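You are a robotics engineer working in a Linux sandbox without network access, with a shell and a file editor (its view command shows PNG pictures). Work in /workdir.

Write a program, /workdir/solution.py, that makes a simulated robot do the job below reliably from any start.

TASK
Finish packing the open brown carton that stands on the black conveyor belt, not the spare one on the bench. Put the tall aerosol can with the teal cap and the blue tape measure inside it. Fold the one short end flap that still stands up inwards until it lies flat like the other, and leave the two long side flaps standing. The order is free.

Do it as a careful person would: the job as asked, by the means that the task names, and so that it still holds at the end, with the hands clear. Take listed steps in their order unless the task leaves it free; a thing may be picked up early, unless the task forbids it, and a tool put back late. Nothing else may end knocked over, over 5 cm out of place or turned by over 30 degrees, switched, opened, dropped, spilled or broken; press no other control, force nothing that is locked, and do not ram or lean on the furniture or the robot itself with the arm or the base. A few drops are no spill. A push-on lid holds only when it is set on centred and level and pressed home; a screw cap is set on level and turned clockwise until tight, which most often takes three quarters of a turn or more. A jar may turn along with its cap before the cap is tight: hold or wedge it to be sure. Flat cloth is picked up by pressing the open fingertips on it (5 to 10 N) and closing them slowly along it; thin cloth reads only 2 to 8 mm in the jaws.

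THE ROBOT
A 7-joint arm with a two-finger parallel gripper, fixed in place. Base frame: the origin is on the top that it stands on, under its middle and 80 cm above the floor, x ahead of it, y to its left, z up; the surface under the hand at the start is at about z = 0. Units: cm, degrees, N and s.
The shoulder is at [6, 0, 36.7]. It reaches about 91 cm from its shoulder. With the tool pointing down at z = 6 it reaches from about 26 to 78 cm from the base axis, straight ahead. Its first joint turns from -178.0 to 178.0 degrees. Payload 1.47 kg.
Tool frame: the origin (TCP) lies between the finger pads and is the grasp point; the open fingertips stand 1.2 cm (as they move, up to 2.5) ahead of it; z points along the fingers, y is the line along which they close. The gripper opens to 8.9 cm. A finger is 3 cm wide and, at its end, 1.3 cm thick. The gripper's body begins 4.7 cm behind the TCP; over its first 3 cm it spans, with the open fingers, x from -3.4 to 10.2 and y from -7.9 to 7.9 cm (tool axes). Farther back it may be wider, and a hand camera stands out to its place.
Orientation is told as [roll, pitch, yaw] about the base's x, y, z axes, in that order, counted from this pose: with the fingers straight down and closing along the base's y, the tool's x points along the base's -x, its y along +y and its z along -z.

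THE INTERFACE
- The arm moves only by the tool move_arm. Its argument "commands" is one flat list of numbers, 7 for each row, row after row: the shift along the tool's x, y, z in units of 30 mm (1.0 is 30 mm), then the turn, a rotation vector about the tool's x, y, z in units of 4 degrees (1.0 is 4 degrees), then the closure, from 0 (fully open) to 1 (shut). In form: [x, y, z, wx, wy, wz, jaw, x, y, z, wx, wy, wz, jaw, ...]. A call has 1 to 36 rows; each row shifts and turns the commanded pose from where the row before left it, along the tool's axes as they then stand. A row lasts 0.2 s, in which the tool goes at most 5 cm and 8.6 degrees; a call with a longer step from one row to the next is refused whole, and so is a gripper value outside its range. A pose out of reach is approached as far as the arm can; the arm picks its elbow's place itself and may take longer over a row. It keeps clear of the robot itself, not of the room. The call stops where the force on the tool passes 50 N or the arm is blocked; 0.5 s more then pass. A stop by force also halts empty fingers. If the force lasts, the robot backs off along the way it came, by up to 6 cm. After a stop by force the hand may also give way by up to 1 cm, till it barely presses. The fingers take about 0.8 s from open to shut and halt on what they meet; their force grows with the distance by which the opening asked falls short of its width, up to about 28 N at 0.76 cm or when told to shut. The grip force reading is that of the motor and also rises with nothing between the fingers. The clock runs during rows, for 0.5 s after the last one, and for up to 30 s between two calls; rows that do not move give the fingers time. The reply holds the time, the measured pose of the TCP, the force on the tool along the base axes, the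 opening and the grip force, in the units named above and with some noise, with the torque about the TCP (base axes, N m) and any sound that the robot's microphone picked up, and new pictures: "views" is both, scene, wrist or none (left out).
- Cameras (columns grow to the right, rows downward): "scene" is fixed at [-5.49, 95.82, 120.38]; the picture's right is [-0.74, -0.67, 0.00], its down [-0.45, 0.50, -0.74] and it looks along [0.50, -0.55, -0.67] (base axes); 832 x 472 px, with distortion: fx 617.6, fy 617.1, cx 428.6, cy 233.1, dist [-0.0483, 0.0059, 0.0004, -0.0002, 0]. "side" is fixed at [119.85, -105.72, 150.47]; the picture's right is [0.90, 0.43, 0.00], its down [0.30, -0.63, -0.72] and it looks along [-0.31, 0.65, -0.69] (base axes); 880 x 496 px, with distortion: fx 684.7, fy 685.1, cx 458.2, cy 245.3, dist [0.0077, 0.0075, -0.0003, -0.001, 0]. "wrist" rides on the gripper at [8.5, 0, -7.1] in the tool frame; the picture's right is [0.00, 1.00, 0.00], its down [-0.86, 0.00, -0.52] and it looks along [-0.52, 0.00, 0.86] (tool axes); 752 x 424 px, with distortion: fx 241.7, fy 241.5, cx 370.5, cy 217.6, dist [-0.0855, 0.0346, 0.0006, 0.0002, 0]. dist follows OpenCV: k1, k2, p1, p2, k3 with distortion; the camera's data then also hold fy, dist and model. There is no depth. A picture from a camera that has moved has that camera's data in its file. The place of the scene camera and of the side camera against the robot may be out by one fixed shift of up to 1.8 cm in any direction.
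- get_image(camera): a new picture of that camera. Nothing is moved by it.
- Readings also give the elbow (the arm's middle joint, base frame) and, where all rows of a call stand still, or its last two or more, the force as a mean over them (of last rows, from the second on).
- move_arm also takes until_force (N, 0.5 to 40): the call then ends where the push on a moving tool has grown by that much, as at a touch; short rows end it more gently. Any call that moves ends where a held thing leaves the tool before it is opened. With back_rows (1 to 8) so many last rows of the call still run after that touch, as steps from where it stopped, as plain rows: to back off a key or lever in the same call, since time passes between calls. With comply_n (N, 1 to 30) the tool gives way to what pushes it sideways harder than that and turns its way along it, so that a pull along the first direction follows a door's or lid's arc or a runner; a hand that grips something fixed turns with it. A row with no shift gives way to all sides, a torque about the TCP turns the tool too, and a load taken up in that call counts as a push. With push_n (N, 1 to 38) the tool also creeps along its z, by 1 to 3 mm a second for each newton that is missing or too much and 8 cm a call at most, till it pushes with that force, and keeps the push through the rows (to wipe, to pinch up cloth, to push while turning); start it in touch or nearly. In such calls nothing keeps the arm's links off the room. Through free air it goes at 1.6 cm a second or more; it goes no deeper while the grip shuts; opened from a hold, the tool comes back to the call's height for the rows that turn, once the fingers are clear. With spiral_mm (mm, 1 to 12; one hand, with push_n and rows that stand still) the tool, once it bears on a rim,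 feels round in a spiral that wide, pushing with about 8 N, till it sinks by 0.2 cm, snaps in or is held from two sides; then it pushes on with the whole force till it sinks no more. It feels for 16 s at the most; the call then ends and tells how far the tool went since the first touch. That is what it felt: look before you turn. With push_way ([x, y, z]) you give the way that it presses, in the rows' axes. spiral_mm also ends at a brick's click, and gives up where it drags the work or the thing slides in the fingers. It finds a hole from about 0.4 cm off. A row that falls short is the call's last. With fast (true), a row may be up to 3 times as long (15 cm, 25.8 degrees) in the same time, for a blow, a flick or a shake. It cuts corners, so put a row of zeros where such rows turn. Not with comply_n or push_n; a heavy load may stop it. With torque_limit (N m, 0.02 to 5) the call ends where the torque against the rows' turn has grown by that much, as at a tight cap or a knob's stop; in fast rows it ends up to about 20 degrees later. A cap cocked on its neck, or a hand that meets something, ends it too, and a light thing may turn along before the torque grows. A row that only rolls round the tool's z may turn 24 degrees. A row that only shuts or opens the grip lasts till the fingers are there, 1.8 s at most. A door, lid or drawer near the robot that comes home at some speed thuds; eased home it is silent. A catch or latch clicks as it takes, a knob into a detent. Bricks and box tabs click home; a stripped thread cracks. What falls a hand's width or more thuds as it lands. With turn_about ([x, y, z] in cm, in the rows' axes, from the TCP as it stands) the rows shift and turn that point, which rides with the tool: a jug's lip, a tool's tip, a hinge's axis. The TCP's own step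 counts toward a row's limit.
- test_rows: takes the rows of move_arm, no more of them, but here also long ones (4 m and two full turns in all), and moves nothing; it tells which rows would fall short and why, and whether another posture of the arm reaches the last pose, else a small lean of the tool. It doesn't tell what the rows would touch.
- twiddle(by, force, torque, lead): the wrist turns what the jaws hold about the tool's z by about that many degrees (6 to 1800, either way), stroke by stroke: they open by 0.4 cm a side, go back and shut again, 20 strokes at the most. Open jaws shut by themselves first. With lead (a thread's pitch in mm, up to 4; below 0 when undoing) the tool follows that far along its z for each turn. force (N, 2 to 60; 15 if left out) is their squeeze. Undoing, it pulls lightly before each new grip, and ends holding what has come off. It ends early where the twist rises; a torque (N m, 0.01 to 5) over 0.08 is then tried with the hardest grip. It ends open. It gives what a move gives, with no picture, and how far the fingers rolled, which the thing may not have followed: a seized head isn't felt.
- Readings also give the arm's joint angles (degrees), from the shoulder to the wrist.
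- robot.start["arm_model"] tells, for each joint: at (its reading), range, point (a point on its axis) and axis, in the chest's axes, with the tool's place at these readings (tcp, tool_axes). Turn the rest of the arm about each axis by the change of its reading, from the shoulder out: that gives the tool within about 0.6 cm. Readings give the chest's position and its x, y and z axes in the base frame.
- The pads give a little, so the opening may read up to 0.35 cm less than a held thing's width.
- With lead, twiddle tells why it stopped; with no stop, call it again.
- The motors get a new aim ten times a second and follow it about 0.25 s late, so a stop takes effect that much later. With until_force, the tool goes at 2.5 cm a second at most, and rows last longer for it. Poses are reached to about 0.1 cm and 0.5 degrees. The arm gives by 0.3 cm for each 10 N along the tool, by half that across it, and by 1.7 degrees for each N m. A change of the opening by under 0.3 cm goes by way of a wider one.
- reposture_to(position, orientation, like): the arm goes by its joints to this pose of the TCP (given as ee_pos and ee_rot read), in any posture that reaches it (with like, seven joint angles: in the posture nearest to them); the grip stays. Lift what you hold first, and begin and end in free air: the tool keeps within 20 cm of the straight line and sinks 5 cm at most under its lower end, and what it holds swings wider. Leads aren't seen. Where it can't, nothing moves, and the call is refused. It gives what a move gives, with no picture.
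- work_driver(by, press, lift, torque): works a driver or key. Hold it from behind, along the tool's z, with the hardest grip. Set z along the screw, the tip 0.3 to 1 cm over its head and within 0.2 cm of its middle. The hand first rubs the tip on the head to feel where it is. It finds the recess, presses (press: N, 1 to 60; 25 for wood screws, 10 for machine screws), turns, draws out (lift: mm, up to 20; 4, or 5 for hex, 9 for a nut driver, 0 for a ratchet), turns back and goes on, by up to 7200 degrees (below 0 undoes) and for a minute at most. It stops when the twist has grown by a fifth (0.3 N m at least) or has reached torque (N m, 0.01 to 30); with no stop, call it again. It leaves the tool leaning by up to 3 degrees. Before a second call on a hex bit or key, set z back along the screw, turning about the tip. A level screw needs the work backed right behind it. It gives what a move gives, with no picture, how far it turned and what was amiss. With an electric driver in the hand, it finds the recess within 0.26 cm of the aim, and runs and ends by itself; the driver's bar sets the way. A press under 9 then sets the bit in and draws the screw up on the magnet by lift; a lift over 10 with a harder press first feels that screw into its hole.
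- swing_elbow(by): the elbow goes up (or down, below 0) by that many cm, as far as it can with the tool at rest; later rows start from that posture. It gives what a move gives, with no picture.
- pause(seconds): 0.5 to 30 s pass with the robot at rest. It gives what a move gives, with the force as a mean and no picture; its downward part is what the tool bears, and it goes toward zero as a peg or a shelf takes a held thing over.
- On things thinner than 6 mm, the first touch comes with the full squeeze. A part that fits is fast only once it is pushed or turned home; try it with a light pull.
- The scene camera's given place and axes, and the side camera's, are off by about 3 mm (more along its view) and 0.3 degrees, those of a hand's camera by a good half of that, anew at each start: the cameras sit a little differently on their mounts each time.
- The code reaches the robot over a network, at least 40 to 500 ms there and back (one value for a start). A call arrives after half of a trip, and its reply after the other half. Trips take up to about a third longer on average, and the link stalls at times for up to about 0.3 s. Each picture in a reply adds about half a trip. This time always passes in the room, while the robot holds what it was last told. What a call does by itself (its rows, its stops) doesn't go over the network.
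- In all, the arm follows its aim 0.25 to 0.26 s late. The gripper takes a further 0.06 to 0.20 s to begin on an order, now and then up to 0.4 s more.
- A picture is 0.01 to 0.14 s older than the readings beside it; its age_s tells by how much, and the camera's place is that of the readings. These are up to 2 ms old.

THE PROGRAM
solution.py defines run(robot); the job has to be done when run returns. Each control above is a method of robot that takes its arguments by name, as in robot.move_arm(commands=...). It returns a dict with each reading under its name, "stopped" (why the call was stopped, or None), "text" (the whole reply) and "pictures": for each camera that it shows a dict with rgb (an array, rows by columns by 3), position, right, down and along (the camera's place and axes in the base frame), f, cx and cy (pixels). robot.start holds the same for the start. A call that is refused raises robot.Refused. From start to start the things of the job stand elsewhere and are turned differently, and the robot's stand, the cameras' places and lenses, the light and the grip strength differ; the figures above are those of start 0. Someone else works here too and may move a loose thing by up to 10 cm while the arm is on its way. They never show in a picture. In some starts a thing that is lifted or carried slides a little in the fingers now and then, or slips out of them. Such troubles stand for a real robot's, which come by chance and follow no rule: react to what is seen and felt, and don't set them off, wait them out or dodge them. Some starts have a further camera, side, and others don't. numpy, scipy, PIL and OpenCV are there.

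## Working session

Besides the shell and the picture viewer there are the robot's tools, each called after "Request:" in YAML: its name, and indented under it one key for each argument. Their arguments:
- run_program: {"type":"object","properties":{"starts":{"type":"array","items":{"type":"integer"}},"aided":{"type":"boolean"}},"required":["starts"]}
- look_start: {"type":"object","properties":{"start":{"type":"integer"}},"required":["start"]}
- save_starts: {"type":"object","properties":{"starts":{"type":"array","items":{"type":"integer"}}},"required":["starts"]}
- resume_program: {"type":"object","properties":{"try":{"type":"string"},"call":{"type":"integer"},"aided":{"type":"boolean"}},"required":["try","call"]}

Start 0 reads:
clock: 0.0
ee_pos: [40.07, -2.11, 51.75]
ee_rot: [0.0, 0.0, 0.0]
wrist_force: [-0.3, 0.5, 1.1]
moment: [-0.01, -0.03, -0.01]
width: 8.88
finger_force: 0.1
joint angles: [88.0, -54.0, -44.8, 104.5, -38.7, 114.0, -140.3]
elbow: [8.88, -21.63, 57.01]
chest position: [-0.01, 0.02, 36.69]
chest axes: [[1.0, 0.0, 0.0], [0.0, 1.0, 0.0], [0.0, 0.0, 1.0]]
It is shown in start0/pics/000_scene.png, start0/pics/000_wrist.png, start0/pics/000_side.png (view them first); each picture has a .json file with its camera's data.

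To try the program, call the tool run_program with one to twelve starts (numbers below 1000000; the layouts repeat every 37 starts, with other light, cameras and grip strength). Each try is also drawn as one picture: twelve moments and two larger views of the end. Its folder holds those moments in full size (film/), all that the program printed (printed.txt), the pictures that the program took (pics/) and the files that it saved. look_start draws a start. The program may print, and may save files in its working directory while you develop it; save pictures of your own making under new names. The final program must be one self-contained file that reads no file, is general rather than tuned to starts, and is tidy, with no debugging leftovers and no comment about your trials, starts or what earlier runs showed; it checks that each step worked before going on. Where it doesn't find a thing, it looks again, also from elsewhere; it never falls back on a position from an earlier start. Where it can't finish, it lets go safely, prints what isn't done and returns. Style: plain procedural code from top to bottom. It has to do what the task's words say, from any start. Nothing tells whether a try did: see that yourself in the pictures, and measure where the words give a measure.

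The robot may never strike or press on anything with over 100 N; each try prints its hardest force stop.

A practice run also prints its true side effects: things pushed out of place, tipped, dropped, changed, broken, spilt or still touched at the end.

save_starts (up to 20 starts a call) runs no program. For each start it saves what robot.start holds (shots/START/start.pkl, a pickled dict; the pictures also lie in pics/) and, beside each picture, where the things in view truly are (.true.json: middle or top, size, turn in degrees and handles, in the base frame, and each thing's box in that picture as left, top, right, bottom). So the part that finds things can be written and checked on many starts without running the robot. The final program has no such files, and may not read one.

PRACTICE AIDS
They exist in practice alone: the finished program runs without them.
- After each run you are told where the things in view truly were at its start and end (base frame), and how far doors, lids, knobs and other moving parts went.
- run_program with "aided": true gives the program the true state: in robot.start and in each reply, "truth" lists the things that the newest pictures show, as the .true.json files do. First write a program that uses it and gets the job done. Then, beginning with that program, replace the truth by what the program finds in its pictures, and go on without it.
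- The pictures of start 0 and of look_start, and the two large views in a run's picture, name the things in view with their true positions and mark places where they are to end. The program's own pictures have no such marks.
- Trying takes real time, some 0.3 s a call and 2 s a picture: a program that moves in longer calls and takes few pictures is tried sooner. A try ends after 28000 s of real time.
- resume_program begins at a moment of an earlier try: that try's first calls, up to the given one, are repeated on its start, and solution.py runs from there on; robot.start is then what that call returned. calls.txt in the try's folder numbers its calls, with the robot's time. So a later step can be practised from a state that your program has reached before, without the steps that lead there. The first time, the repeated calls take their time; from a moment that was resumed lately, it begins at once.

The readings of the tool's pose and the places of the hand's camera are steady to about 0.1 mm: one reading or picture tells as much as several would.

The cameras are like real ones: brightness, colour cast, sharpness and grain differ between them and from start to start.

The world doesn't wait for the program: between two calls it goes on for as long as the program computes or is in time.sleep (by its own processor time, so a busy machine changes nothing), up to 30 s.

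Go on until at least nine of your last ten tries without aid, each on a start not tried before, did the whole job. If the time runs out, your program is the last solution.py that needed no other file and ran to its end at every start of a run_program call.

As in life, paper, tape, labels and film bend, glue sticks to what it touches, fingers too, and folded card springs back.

```bash
cd /workdir; ls -laR . | head -50; cat start0/pics/*.json; nproc; free -g; python3 -V
```

```text
.:
total 16
drwxr-xr-x  4 agent agent 4096 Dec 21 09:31 .
drwxr-xr-x 22 root  root  4096 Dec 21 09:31 ..
drwxr-xr-x  2 agent agent 4096 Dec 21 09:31 pics
drwxr-xr-x  3 agent agent 4096 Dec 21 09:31 start0

./pics:
total 8
drwxr-xr-x 2 agent agent 4096 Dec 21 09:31 .
drwxr-xr-x 4 agent agent 4096 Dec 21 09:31 ..

./start0:
total 12
drwxr-xr-x 3 agent agent 4096 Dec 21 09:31 .
drwxr-xr-x 4 agent agent 4096 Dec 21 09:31 ..
drwxr-xr-x 2 agent agent 4096 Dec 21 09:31 pics

./start0/pics:
total 1508
drwxr-xr-x 2 agent agent   4096 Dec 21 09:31 .
drwxr-xr-x 3 agent agent   4096 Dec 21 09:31 ..
-rw-r--r-- 1 agent agent    275 Jan  1  1970 000_scene.json
-rw-r--r-- 1 agent agent 553898 Jan  1  1970 000_scene.png
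-rw-r--r-- 1 agent agent    274 Jan  1  1970 000_side.json
-rw-r--r-- 1 agent agent 598342 Jan  1  1970 000_side.png
-rw-r--r-- 1 agent agent    269 Jan  1  1970 000_wrist.json
-rw-r--r-- 1 agent agent 360989 Jan  1  1970 000_wrist.png
{"position": [-5.49, 95.82, 120.38], "right": [-0.741, -0.6715, 0.0], "down": [-0.4509, 0.4975, -0.7411], "along": [0.4977, -0.5491, -0.6714], "f": 617.6, "cx": 428.6, "cy": 233.1, "fy": 617.1, "dist": [-0.0483, 0.0059, 0.0004, -0.0002, 0], "model": "radial", "age_s": 0.085}{"position": [119.85, -105.72, 150.47], "right": [0.9031, 0.4294, 0.0], "down": [0.2981, -0.627, -0.7197], "along": [-0.309, 0.6499, -0.6943], "f": 684.7, "cx": 458.2, "cy": 245.3, "fy": 685.1, "dist": [0.0077, 0.0075, -0.0003, -0.001, 0], "model": "radial", "age_s": 0.107}{"position": [31.53, -2.15, 58.86], "right": [0.0016, 1.0, 0.0003], "down": [0.856, -0.0015, 0.5169], "along": [0.5169, -0.0006, -0.856], "f": 241.7, "cx": 370.5, "cy": 217.6, "fy": 241.5, "dist": [-0.0855, 0.0346, 0.0006, 0.0002, 0], "model": "radial", "age_s": 0.087}2
               total        used        free      shared  buff/cache   available
Mem:               3           0           3           0           0           3
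Swap:              0           0           0
Python 3.13.15
```

View /workdir/start0/pics/000_scene.png

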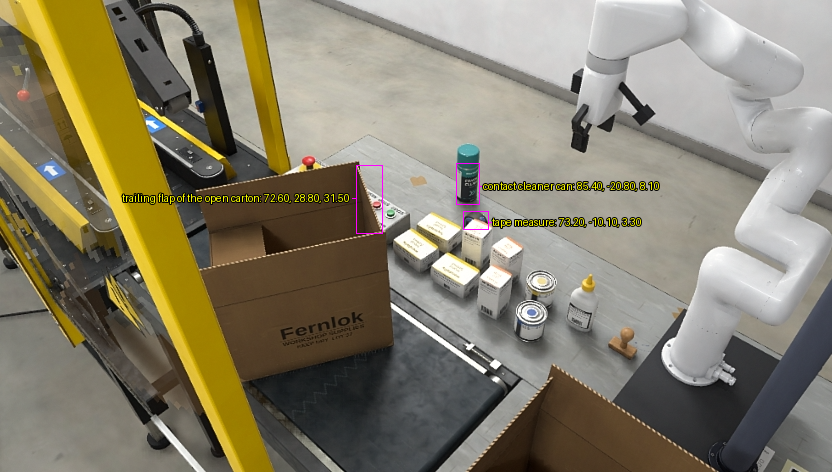

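View /workdir/start0/pics/000_wrist.png

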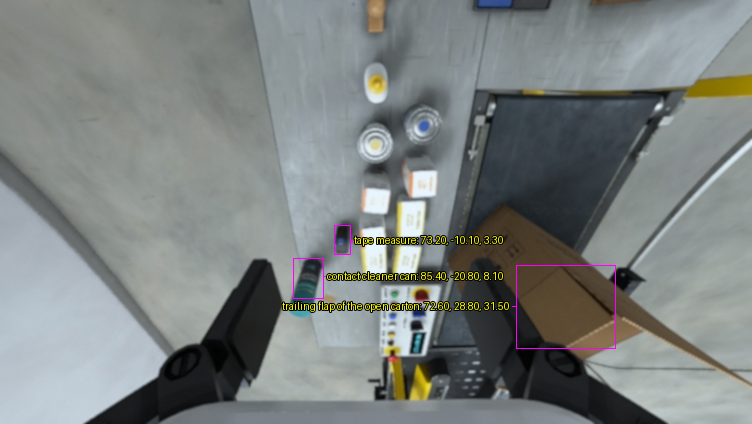

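View /workdir/start0/pics/000_side.png

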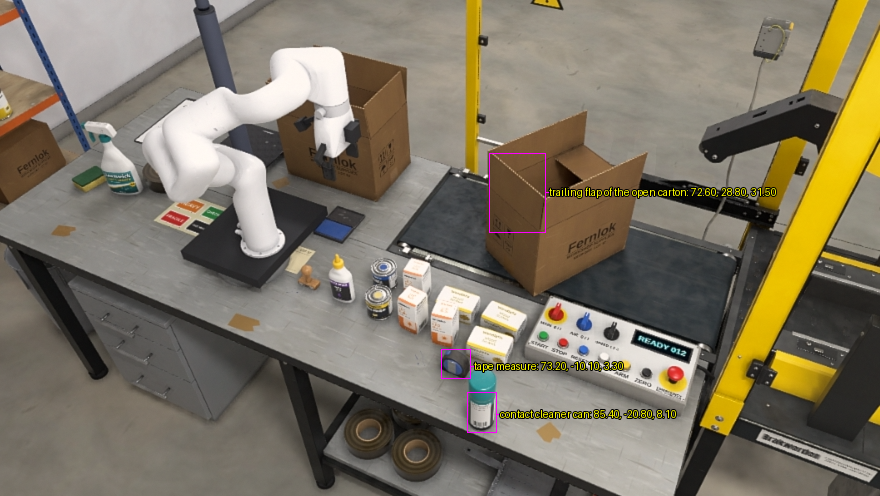

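Request:
save_starts:
  starts: [0,1,2,3,4,5,6,7,8,9,10,11,12,13,14,15,16,17,18,19]

```text
shots/0: start.pkl, pics/000_scene.true.json, pics/000_wrist.true.json, pics/000_side.true.json
shots/1: start.pkl, pics/000_scene.true.json, pics/000_wrist.true.json, pics/000_side.true.json
shots/2: start.pkl, pics/000_scene.true.json, pics/000_wrist.true.json, pics/000_side.true.json
shots/3: start.pkl, pics/000_scene.true.json, pics/000_wrist.true.json, pics/000_side.true.json
shots/4: start.pkl, pics/000_scene.true.json, pics/000_wrist.true.json, pics/000_side.true.json
shots/5: start.pkl, pics/000_scene.true.json, pics/000_wrist.true.json, pics/000_side.true.json
shots/6: start.pkl, pics/000_scene.true.json, pics/000_wrist.true.json, pics/000_side.true.json
shots/7: start.pkl, pics/000_scene.true.json, pics/000_wrist.true.json, pics/000_side.true.json
shots/8: start.pkl, pics/000_scene.true.json, pics/000_wrist.true.json, pics/000_side.true.json
shots/9: start.pkl, pics/000_scene.true.json, pics/000_wrist.true.json, pics/000_side.true.json
shots/10: start.pkl, pics/000_scene.true.json, pics/000_wrist.true.json, pics/000_side.true.json
shots/11: start.pkl, pics/000_scene.true.json, pics/000_wrist.true.json, pics/000_side.true.json
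shots/12: start.pkl, pics/000_scene.true.json, pics/000_wrist.true.json, pics/000_side.true.json
shots/13: start.pkl, pics/000_scene.true.json, pics/000_wrist.true.json, pics/000_side.true.json
shots/14: start.pkl, pics/000_scene.true.json, pics/000_wrist.true.json, pics/000_side.true.json
shots/15: start.pkl, pics/000_scene.true.json, pics/000_wrist.true.json, pics/000_side.true.json
shots/16: start.pkl, pics/000_scene.true.json, pics/000_wrist.true.json, pics/000_side.true.json
shots/17: start.pkl, pics/000_scene.true.json, pics/000_wrist.true.json, pics/000_side.true.json
shots/18: start.pkl, pics/000_scene.true.json, pics/000_wrist.true.json, pics/000_side.true.json
shots/19: start.pkl, pics/000_scene.true.json, pics/000_wrist.true.json, pics/000_side.true.json
```

```bash
cd /workdir; ls -R shots | head -40; cat shots/0/pics/*.true.json; pip list 2>/dev/null
```

```text
shots:
0
1
10
11
12
13
14
15
16
17
18
19
2
3
4
5
6
7
8
9

shots/0:
pics
start.pkl

shots/0/pics:
000_scene.json
000_scene.png
000_scene.true.json
000_side.json
000_side.png
000_side.true.json
000_wrist.json
000_wrist.png
000_wrist.true.json

shots/1:
pics
start.pkl
{"time_s": 0.0, "things": [{"name": "contact cleaner can", "centre": [85.4, -20.8, 8.1], "size": [6.6, 6.6, 16.2], "yaw": -102.0, "tilt": 0, "foot_top_z": [0.0, 16.2], "box": [456, 163, 479, 204]}, {"name": "tape measure", "centre": [73.2, -10.1, 3.3], "size": [7.2, 3.2, 6.7], "yaw": 178.0, "tilt": 1, "foot_top_z": [0.0, 6.7], "box": [463, 211, 488, 229]}, {"name": "trailing flap of the open carton", "centre": [72.6, 28.8, 31.5], "handles": [[72.8, 29.0, 36.1]], "moves": "turns", "axis": [-0.86, 0.51, 0.0], "pivot": [72.5, 28.5, 25.8], "now": 3.0, "shut_open": [90.0, 0.0], "box": [356, 165, 382, 233]}]}{"time_s": 0.0, "things": [{"name":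 "contact cleaner can", "centre": [85.4, -20.8, 8.1], "size": [6.6, 6.6, 16.2], "yaw": -102.0, "tilt": 0, "foot_top_z": [0.0, 16.2], "box": [467, 392, 496, 432]}, {"name": "tape measure", "centre": [73.2, -10.1, 3.3], "size": [7.2, 3.2, 6.7], "yaw": 178.0, "tilt": 1, "foot_top_z": [0.0, 6.7], "box": [441, 349, 470, 378]}, {"name": "trailing flap of the open carton", "centre": [72.6, 28.8, 31.5], "handles": [[72.8, 29.0, 36.1]], "moves": "turns", "axis": [-0.86, 0.51, 0.0], "pivot": [72.5, 28.5, 25.8], "now": 3.0, "shut_open": [90.0, 0.0], "box": [489, 153, 545, 232]}]}{"time_s": 0.0, "things": [{"name": "contact cleaner can", "centre": [85.4, -20.8, 8.1], "size": [6.6, 6.6, 16.2], "yaw": -102.0, "tilt": 0, "foot_top_z": [0.0, 16.2], "box": [293, 258, 323, 298]}, {"name": "tape measure", "centre": [73.2, -10.1, 3.3], "size": [7.2, 3.2, 6.7], "yaw": 178.0, "tilt": 1, "foot_top_z": [0.0, 6.7], "box": [334, 225, 350, 254]}, {"name": "trailing flap of the open carton", "centre": [72.6, 28.8, 31.5], "handles": [[72.8, 29.0, 36.1]], "moves": "turns", "axis": [-0.86, 0.51, 0.0], "pivot": [72.5, 28.5, 25.8], "now": 3.0, "shut_open": [90.0, 0.0], "box": [516, 265, 615, 348]}]}
```

Request:
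save_starts:
  starts: [20,21,22,23,24,25,26,27,28,29,30,31,32,33,34,35,36,37,38,39]

```text
shots/20: start.pkl, pics/000_scene.true.json, pics/000_wrist.true.json, pics/000_side.true.json
start 21: the simulator could not run this start; take another
shots/22: start.pkl, pics/000_scene.true.json, pics/000_wrist.true.json, pics/000_side.true.json
shots/23: start.pkl, pics/000_scene.true.json, pics/000_wrist.true.json, pics/000_side.true.json
shots/24: start.pkl, pics/000_scene.true.json, pics/000_wrist.true.json, pics/000_side.true.json
shots/25: start.pkl, pics/000_scene.true.json, pics/000_wrist.true.json, pics/000_side.true.json
shots/26: start.pkl, pics/000_scene.true.json, pics/000_wrist.true.json, pics/000_side.true.json
shots/27: start.pkl, pics/000_scene.true.json, pics/000_wrist.true.json, pics/000_side.true.json
shots/28: start.pkl, pics/000_scene.true.json, pics/000_wrist.true.json, pics/000_side.true.json
shots/29: start.pkl, pics/000_scene.true.json, pics/000_wrist.true.json, pics/000_side.true.json
shots/30: start.pkl, pics/000_scene.true.json, pics/000_wrist.true.json, pics/000_side.true.json
shots/31: start.pkl, pics/000_scene.true.json, pics/000_wrist.true.json, pics/000_side.true.json
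shots/32: start.pkl, pics/000_scene.true.json, pics/000_wrist.true.json, pics/000_side.true.json
shots/33: start.pkl, pics/000_scene.true.json, pics/000_wrist.true.json, pics/000_side.true.json
shots/34: start.pkl, pics/000_scene.true.json, pics/000_wrist.true.json, pics/000_side.true.json
shots/35: start.pkl, pics/000_scene.true.json, pics/000_wrist.true.json, pics/000_side.true.json
shots/36: start.pkl, pics/000_scene.true.json, pics/000_wrist.true.json, pics/000_side.true.json
shots/37: start.pkl, pics/000_scene.true.json, pics/000_wrist.true.json, pics/000_side.true.json
shots/38: start.pkl, pics/000_scene.true.json, pics/000_wrist.true.json, pics/000_side.true.json
shots/39: start.pkl, pics/000_scene.true.json, pics/000_wrist.true.json, pics/000_side.true.json
```

```bash
cd /workdir; mkdir -p dev; mv tab.py dev/; cat > dev/truth.py <<'E'
import json,glob,pickle,os,sys,numpy as np
def starts(): return sorted(int(x) for x in os.listdir('/workdir/shots') if os.path.exists(f'/workdir/shots/{x}/start.pkl'))
def load(s):
    st=pickle.load(open(f'/workdir/shots/{s}/start.pkl','rb'))
    T={}
    for f in glob.glob(f'/workdir/shots/{s}/pics/*.true.json'):
        for t in json.load(open(f))['things']:
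            T[t['name']]=t
    return st,T
def carton(T):
    f=T['trailing flap of the open carton']
    ax=np.array(f['axis']); ax/=np.linalg.norm(ax)
    u=np.array([ax[1],-ax[0],0])
    c=np.array(f['pivot'])+17.8*u
    return c,np.degrees(np.arctan2(u[1],u[0]))
if __name__=='__main__':
  for s in starts():
    st,T=load(s)
    c,y=carton(T)
    can=T['contact cleaner can']['centre']; tp=T['tape measure']
    pv=T['trailing flap of the open carton']['pivot']
    print(f"{s:3d} ncam{len(st['pictures'])} carton {c.round(1)} yaw {y:5.0f} r {np.hypot(*c[:2]):.0f} pivr {np.hypot(*pv[:2]):.0f}| can {can} r {np.hypot(*can[:2]):.0f} | tape {tp['centre']} {tp['yaw']} t{tp['tilt']} r {np.hypot(*tp['centre'][:2]):.0f} |", [k[:22] for k in T if 'flap' not in k and k not in('contact cleaner can','tape measure','open carton','arm tip roller','lid')], st['chest position'][2])
E
python3 dev/truth.py
cat > dev/mont.py <<'E'
import sys,cv2,numpy as np
def mont(files,out,cols,w,labels=None):
    ims=[]
    for i,f in enumerate(files):
        im=cv2.imread(f) if isinstance(f,str) else f
        h=int(w*im.shape[0]/im.shape[1]); im=cv2.resize(im,(w,h),interpolation=cv2.INTER_AREA if w<im.shape[1] else cv2.INTER_CUBIC)
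        cv2.putText(im,str(labels[i]) if labels else (f if isinstance(f,str) else str(i)),(4,16),0,0.5,(0,0,255),1)
        ims.append(im)
    H=max(i.shape[0] for i in ims)
    ims=[np.pad(i,((0,H-i.shape[0]),(0,0),(0,0))) for i in ims]
    while len(ims)%cols: ims.append(ims[0]*0)
    cv2.imwrite(out,np.vstack([np.hstack(ims[i:i+cols]) for i in range(0,len(ims),cols)]))
if __name__=='__main__':
    mont(sys.argv[4:],sys.argv[1],int(sys.argv[2]),int(sys.argv[3]))
E
python3 dev/mont.py /tmp/m1.png 3 660 shots/{1,2,3,4}/pics/000_{scene,side,wrist}.png
python3 dev/mont.py /tmp/m2.png 3 660 shots/{10,11,34,9}/pics/000_{scene,side,wrist}.png
```

```text
  0 ncam3 carton [81.6 43.8 25.8] yaw    59 r 93 pivr 78| can [85.4, -20.8, 8.1] r 88 | tape [73.2, -10.1, 3.3] 178.0 t1 r 74 | [] 36.69
  1 ncam3 carton [34.  30.  25.2] yaw    13 r 45 pivr 31| can [48.6, -45.8, 7.5] r 67 | tape [40.1, -52.8, 2.7] -99.0 t1 r 66 | [] 36.7
  2 ncam3 carton [73.2 41.5 25.8] yaw   146 r 84 pivr 94| can [78.3, -20.4, 8.1] r 81 | tape [41.5, -10.7, 3.3] 154.0 t1 r 43 | [] 36.69
  3 ncam3 carton [38.4 30.1 25.2] yaw    22 r 49 pivr 32| can [65.4, -20.9, 7.5] r 69 | tape [46.9, -41.2, 2.7] -60.0 t1 r 62 | [] 36.71
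  4 ncam3 carton [38.3 38.8 25.2] yaw  -123 r 55 pivr 72| can [72.4, -20.1, 7.5] r 75 | tape [35.7, -50.0, 2.7] 161.0 t1 r 61 | ['folding arm'] 36.71
  5 ncam3 carton [36.2 35.9 25.2] yaw    78 r 51 pivr 37| can [60.0, -23.1, 7.5] r 64 | tape [50.1, -38.0, 2.7] 170.0 t1 r 63 | [] 36.7
  6 ncam3 carton [34.3 30.4 25.2] yaw   171 r 46 pivr 59| can [59.9, -24.8, 7.5] r 65 | tape [45.5, -42.6, 2.7] -59.0 t1 r 62 | [] 36.71
  7 ncam3 carton [36.7 40.1 25.2] yaw    80 r 54 pivr 41| can [53.6, -31.4, 7.5] r 62 | tape [37.5, -42.3, 2.7] 94.0 t1 r 57 | [] 36.7
  8 ncam3 carton [38.1 35.  25.2] yaw   175 r 52 pivr 65| can [75.0, -12.7, 7.5] r 76 | tape [45.5, -40.2, 2.7] -105.0 t1 r 61 | [] 36.71
  9 ncam3 carton [27.7 30.1 25.2] yaw   -90 r 41 pivr 55| can [61.3, -28.9, 7.5] r 68 | tape [35.2, -51.1, 2.7] -7.0 t1 r 62 | [] 36.71
 10 ncam3 carton [ 83.5 -22.5  25.8] yaw   -31 r 86 pivr 70| can [39.2, -62.2, 8.1] r 74 | tape [32.6, -43.6, 3.3] 6.0 t1 r 54 | [] 36.7
 11 ncam3 carton [88.7 -8.3 25.8] yaw    18 r 89 pivr 73| can [53.8, -69.3, 8.1] r 88 | tape [34.2, -43.1, 3.3] 54.0 t1 r 55 | [] 36.69
 12 ncam3 carton [38.9 44.8 25.2] yaw  -119 r 59 pivr 77| can [50.6, -44.1, 7.5] r 67 | tape [37.9, -54.0, 2.7] 40.0 t1 r 66 | [] 36.7
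 13 ncam3 carton [30.1 42.9 25.2] yaw  -131 r 52 pivr 70| can [59.4, -34.0, 7.5] r 68 | tape [47.6, -42.4, 2.7] 79.0 t1 r 64 | ['main switch'] 36.7
 14 ncam3 carton [40.8 37.9 25.2] yaw   -41 r 56 pivr 57| can [57.1, -33.3, 7.5] r 66 | tape [45.4, -43.9, 2.7] -150.0 t1 r 63 | [] 36.71
 15 ncam3 carton [28.2 25.9 25.2] yaw   -52 r 38 pivr 44| can [64.6, -28.2, 7.5] r 70 | tape [29.8, -52.5, 2.7] -129.0 t1 r 60 | ['folding arm'] 36.69
 16 ncam3 carton [46.1 40.6 25.2] yaw    68 r 61 pivr 46| can [68.9, -16.6, 7.5] r 71 | tape [33.6, -44.3, 2.7] -2.0 t1 r 56 | [] 36.7
 17 ncam3 carton [38.8 34.8 25.2] yaw   179 r 52 pivr 66| can [65.5, -24.3, 7.5] r 70 | tape [47.7, -47.1, 2.7] -34.0 t0 r 67 | [] 36.7
 18 ncam3 carton [73.8 41.7 25.8] yaw   -18 r 85 pivr 74| can [79.6, -11.5, 8.1] r 80 | tape [57.2, -10.2, 3.3] -85.0 t1 r 58 | [] 36.71
 19 ncam3 carton [43.3 44.4 25.2] yaw     1 r 62 pivr 51| can [47.9, -31.5, 7.5] r 57 | tape [30.9, -52.2, 2.7] -46.0 t1 r 61 | [] 36.71
 20 ncam3 carton [70.3 57.6 25.8] yaw    45 r 91 pivr 73| can [88.9, -11.7, 8.1] r 90 | tape [53.4, -9.6, 3.3] -137.0 t1 r 54 | [] 36.7
 22 ncam3 carton [30.7 38.4 25.2] yaw    33 r 49 pivr 33| can [58.3, -34.2, 7.5] r 68 | tape [43.2, -44.0, 2.7] -154.0 t1 r 62 | [] 36.71
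 23 ncam3 carton [75.7 44.9 25.8] yaw   -38 r 88 pivr 83| can [81.1, -20.2, 8.1] r 84 | tape [61.1, -14.6, 3.3] -51.0 t1 r 63 | [] 36.69
 24 ncam3 carton [29.4 39.8 25.2] yaw    39 r 49 pivr 33| can [68.8, -20.2, 7.5] r 72 | tape [51.9, -41.6, 2.7] -151.0 t1 r 67 | [] 36.68
 25 ncam3 carton [42.5 47.  25.2] yaw   -60 r 63 pivr 71| can [62.9, -28.4, 7.5] r 69 | tape [34.8, -50.4, 2.7] -114.0 t1 r 61 | [] 36.71
 26 ncam3 carton [37.1 43.4 25.2] yaw    45 r 57 pivr 39| can [71.4, -16.1, 7.5] r 73 | tape [34.4, -55.2, 2.7] -87.0 t1 r 65 | [] 36.68
 27 ncam3 carton [33.8 39.7 25.2] yaw   -45 r 52 pivr 57| can [69.1, -23.0, 7.5] r 73 | tape [39.7, -42.3, 2.7] -162.0 t1 r 58 | [] 36.69
 28 ncam3 carton [39.4 40.8 25.2] yaw  -129 r 57 pivr 74| can [70.1, -24.2, 7.5] r 74 | tape [55.5, -38.2, 2.7] -70.0 t1 r 67 | [] 36.7
 29 ncam3 carton [34.2 29.6 25.2] yaw    54 r 45 pivr 28| can [64.1, -24.9, 7.5] r 69 | tape [47.8, -31.2, 2.7] 150.0 t1 r 57 | [] 36.68
 30 ncam3 carton [86.9 38.2 25.8] yaw   -16 r 95 pivr 82| can [85.5, -16.3, 8.1] r 87 | tape [54.4, -13.7, 3.3] -164.0 t1 r 56 | [] 36.72
 31 ncam3 carton [32.2 37.5 25.2] yaw   -51 r 49 pivr 55| can [61.0, -25.5, 7.5] r 66 | tape [40.0, -53.3, 2.7] -62.0 t1 r 67 | [] 36.72
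 32 ncam3 carton [30.4 27.9 25.2] yaw   -27 r 41 pivr 39| can [63.8, -16.6, 7.5] r 66 | tape [49.0, -37.3, 2.7] -128.0 t1 r 62 | ['main switch'] 36.7
 33 ncam3 carton [44.4 39.  25.2] yaw  -135 r 59 pivr 77| can [66.8, -19.9, 7.5] r 70 | tape [41.5, -50.9, 2.7] 68.0 t1 r 66 | [] 36.69
 34 ncam3 carton [ 0.5 51.9 25.2] yaw   179 r 52 pivr 55| can [57.8, 20.8, 7.5] r 61 | tape [64.3, 11.2, 2.7] 10.0 t1 r 65 | [] 36.71
 35 ncam3 carton [40.  38.5 25.2] yaw    45 r 55 pivr 38| can [73.1, -15.0, 7.5] r 75 | tape [44.7, -42.3, 2.7] -126.0 t1 r 62 | [] 36.69
 36 ncam3 carton [32.6 25.7 25.2] yaw  -113 r 41 pivr 58| can [67.8, -21.7, 7.5] r 71 | tape [34.4, -49.2, 2.7] 2.0 t1 r 60 | [] 36.71
 37 ncam3 carton [81.6 43.8 25.8] yaw    59 r 93 pivr 78| can [85.4, -20.8, 8.1] r 88 | tape [73.2, -10.1, 3.3] 178.0 t1 r 74 | [] 36.69
 38 ncam3 carton [34.  30.  25.2] yaw    13 r 45 pivr 31| can [48.6, -45.8, 7.5] r 67 | tape [40.1, -52.8, 2.7] -99.0 t1 r 66 | ['light bulb box'] 36.7
 39 ncam3 carton [73.2 41.5 25.8] yaw   146 r 84 pivr 94| can [78.3, -20.4, 8.1] r 81 | tape [41.5, -10.7, 3.3] 154.0 t1 r 43 | [] 36.68
```

View /tmp/m1.png

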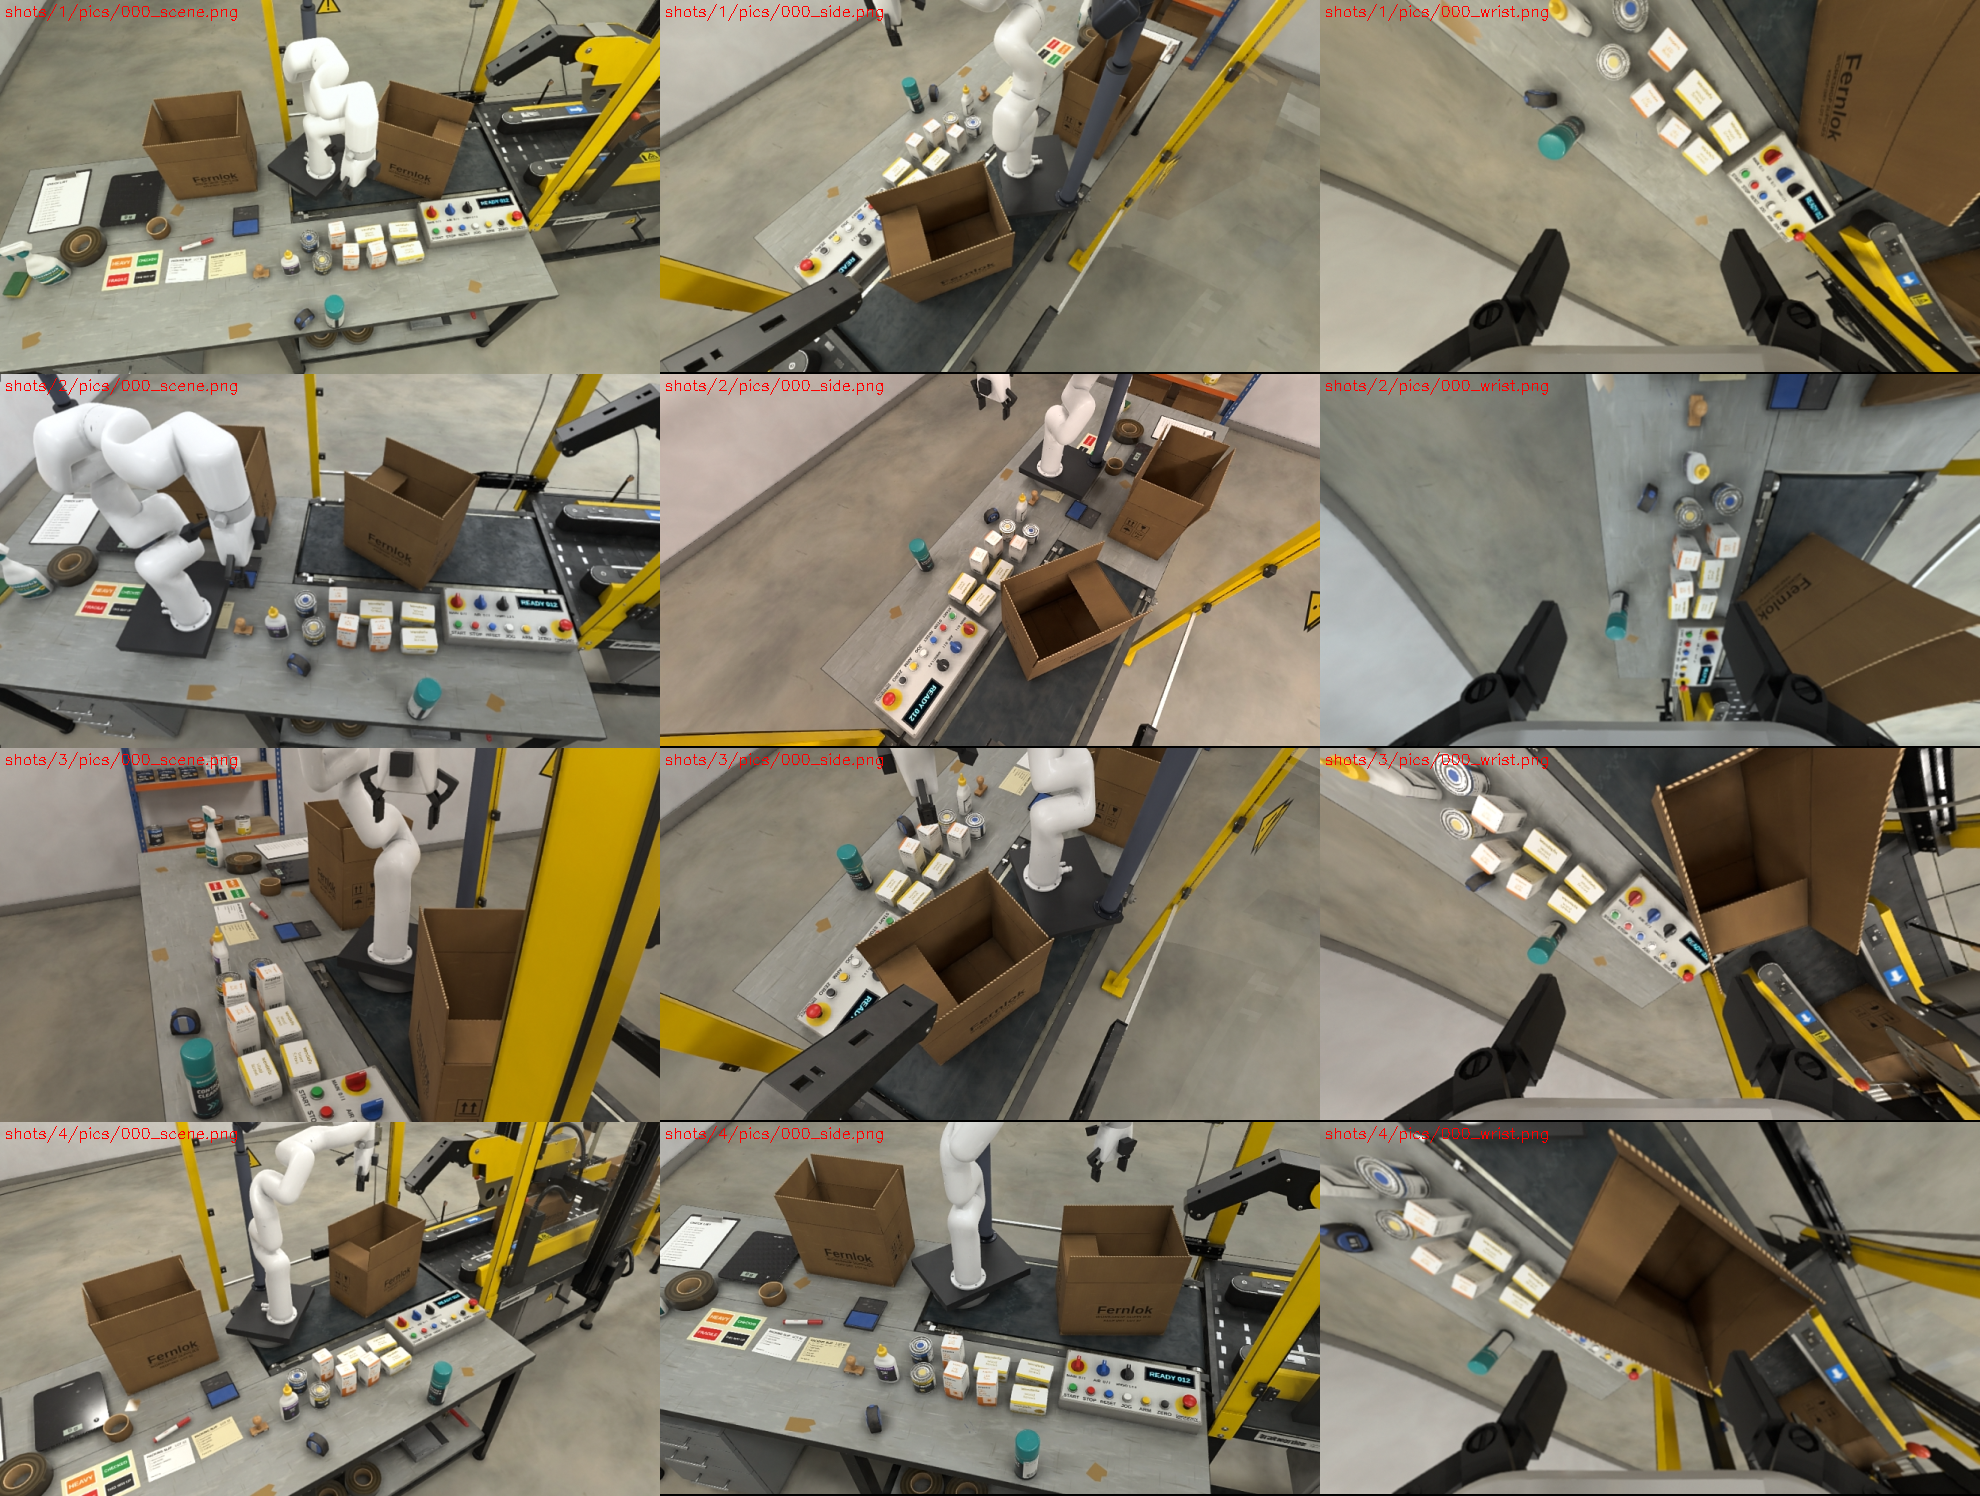

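View /tmp/m2.png

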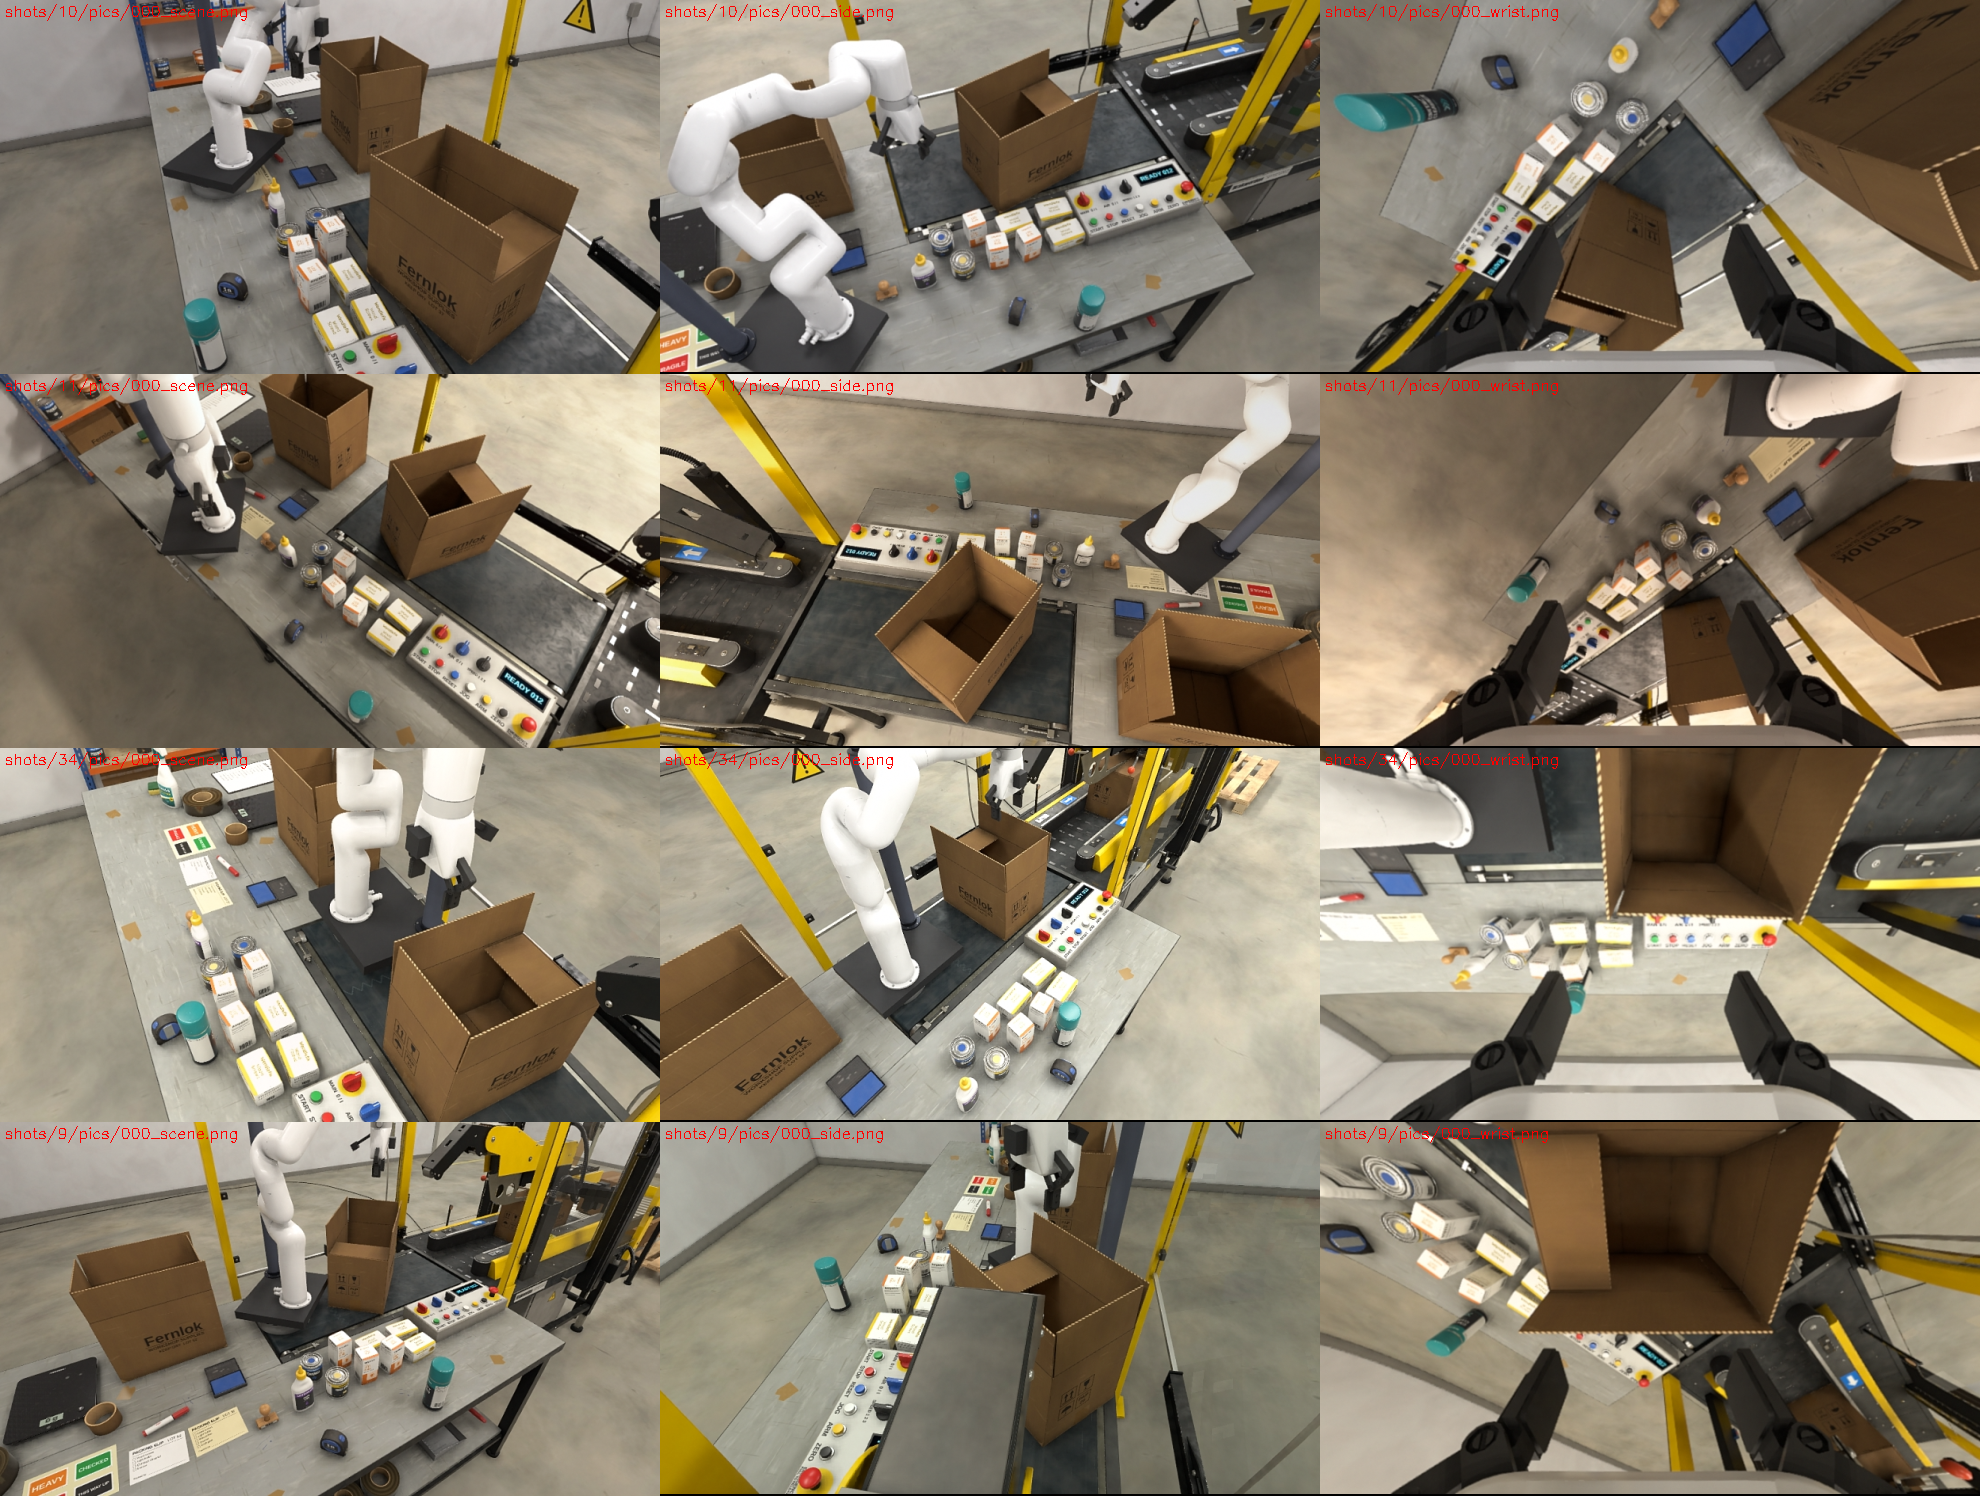

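Request:
look_start:
  start: 3

```text
clock: 0.0
ee_pos: [37.69, 10.71, 59.29]
ee_rot: [0.1, -0.1, 0.0]
wrist_force: [-0.7, 0.1, -0.2]
moment: [-0.03, -0.02, -0.03]
width: 8.85
finger_force: 0.1
joint angles: [92.5, -33.1, -42.1, 89.5, -23.7, 114.2, -134.9]
elbow: [9.99, -12.53, 63.13]
chest position: [-0.01, -0.01, 36.71]
chest axes: [[1.0, 0.0, 0.0], [0.0, 1.0, 0.0], [0.0, 0.0, 1.0]]
pictures: runs/003_start3/pics/000_scene.png, runs/003_start3/pics/000_wrist.png, runs/003_start3/pics/000_side.png
```

```bash
cd /workdir; ls; cat > dev/cam.py <<'E'
import numpy as np,cv2
def proj(c,P):
    P=np.atleast_2d(np.asarray(P,float))-np.asarray(c['position'])
    z=P@np.asarray(c['along']); x=P@np.asarray(c['right'])/z; y=P@np.asarray(c['down'])/z
    k1,k2,p1,p2,k3=c['dist']; r=x*x+y*y; g=1+k1*r+k2*r*r+k3*r**3
    return np.c_[c['f']*(x*g+2*p1*x*y+p2*(r+2*x*x))+c['cx'],c['fy']*(y*g+p1*(r+2*y*y)+2*p2*x*y)+c['cy']]
def ray(c,uv):
    K=np.array([[c['f'],0,c['cx']],[0,c['fy'],c['cy']],[0,0,1]])
    n=cv2.undistortPointsIter(np.asarray(uv,float).reshape(-1,1,2),K,np.asarray(c['dist'],float),None,None,(3,50,1e-8)).reshape(-1,2)
    d=n[:,:1]*np.asarray(c['right'])+n[:,1:]*np.asarray(c['down'])+np.asarray(c['along'])
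    return d/np.linalg.norm(d,axis=1)[:,None]
def onz(c,uv,z):
    d=ray(c,uv); p=np.asarray(c['position']); return p+d*((z-p[2])/d[:,2])[:,None]
E
cat > /tmp/a.py <<'E'
import sys; sys.path.insert(0,'/workdir/dev')
from truth import *; from cam import *; from mont import mont
ims=[];lb=[]
for s in starts():
    st,T=load(s)
    for n in('scene','side'):
        c=st['pictures'][n]; p=np.array(st['ee_pos'])+[0,0,14]
        u,v=proj(c,p)[0]; d=(p-c['position'])@c['along']; h=int(22*c['f']/d)
        H,W=c['rgb'].shape[:2]
        if d>0 and h<u<W-h and h*.8<v<H-h:
            im=cv2.getRectSubPix(c['rgb'][...,::-1].copy(),(2*h,2*h),(u,v)); ims.append(im); lb.append(f'{s}{n}')
print(len(ims)); mont(ims[:15],'/tmp/m1.png',5,380,lb)
E
python3 /tmp/a.py
```

```text
dev
pics
runs
shots
start0
14
```

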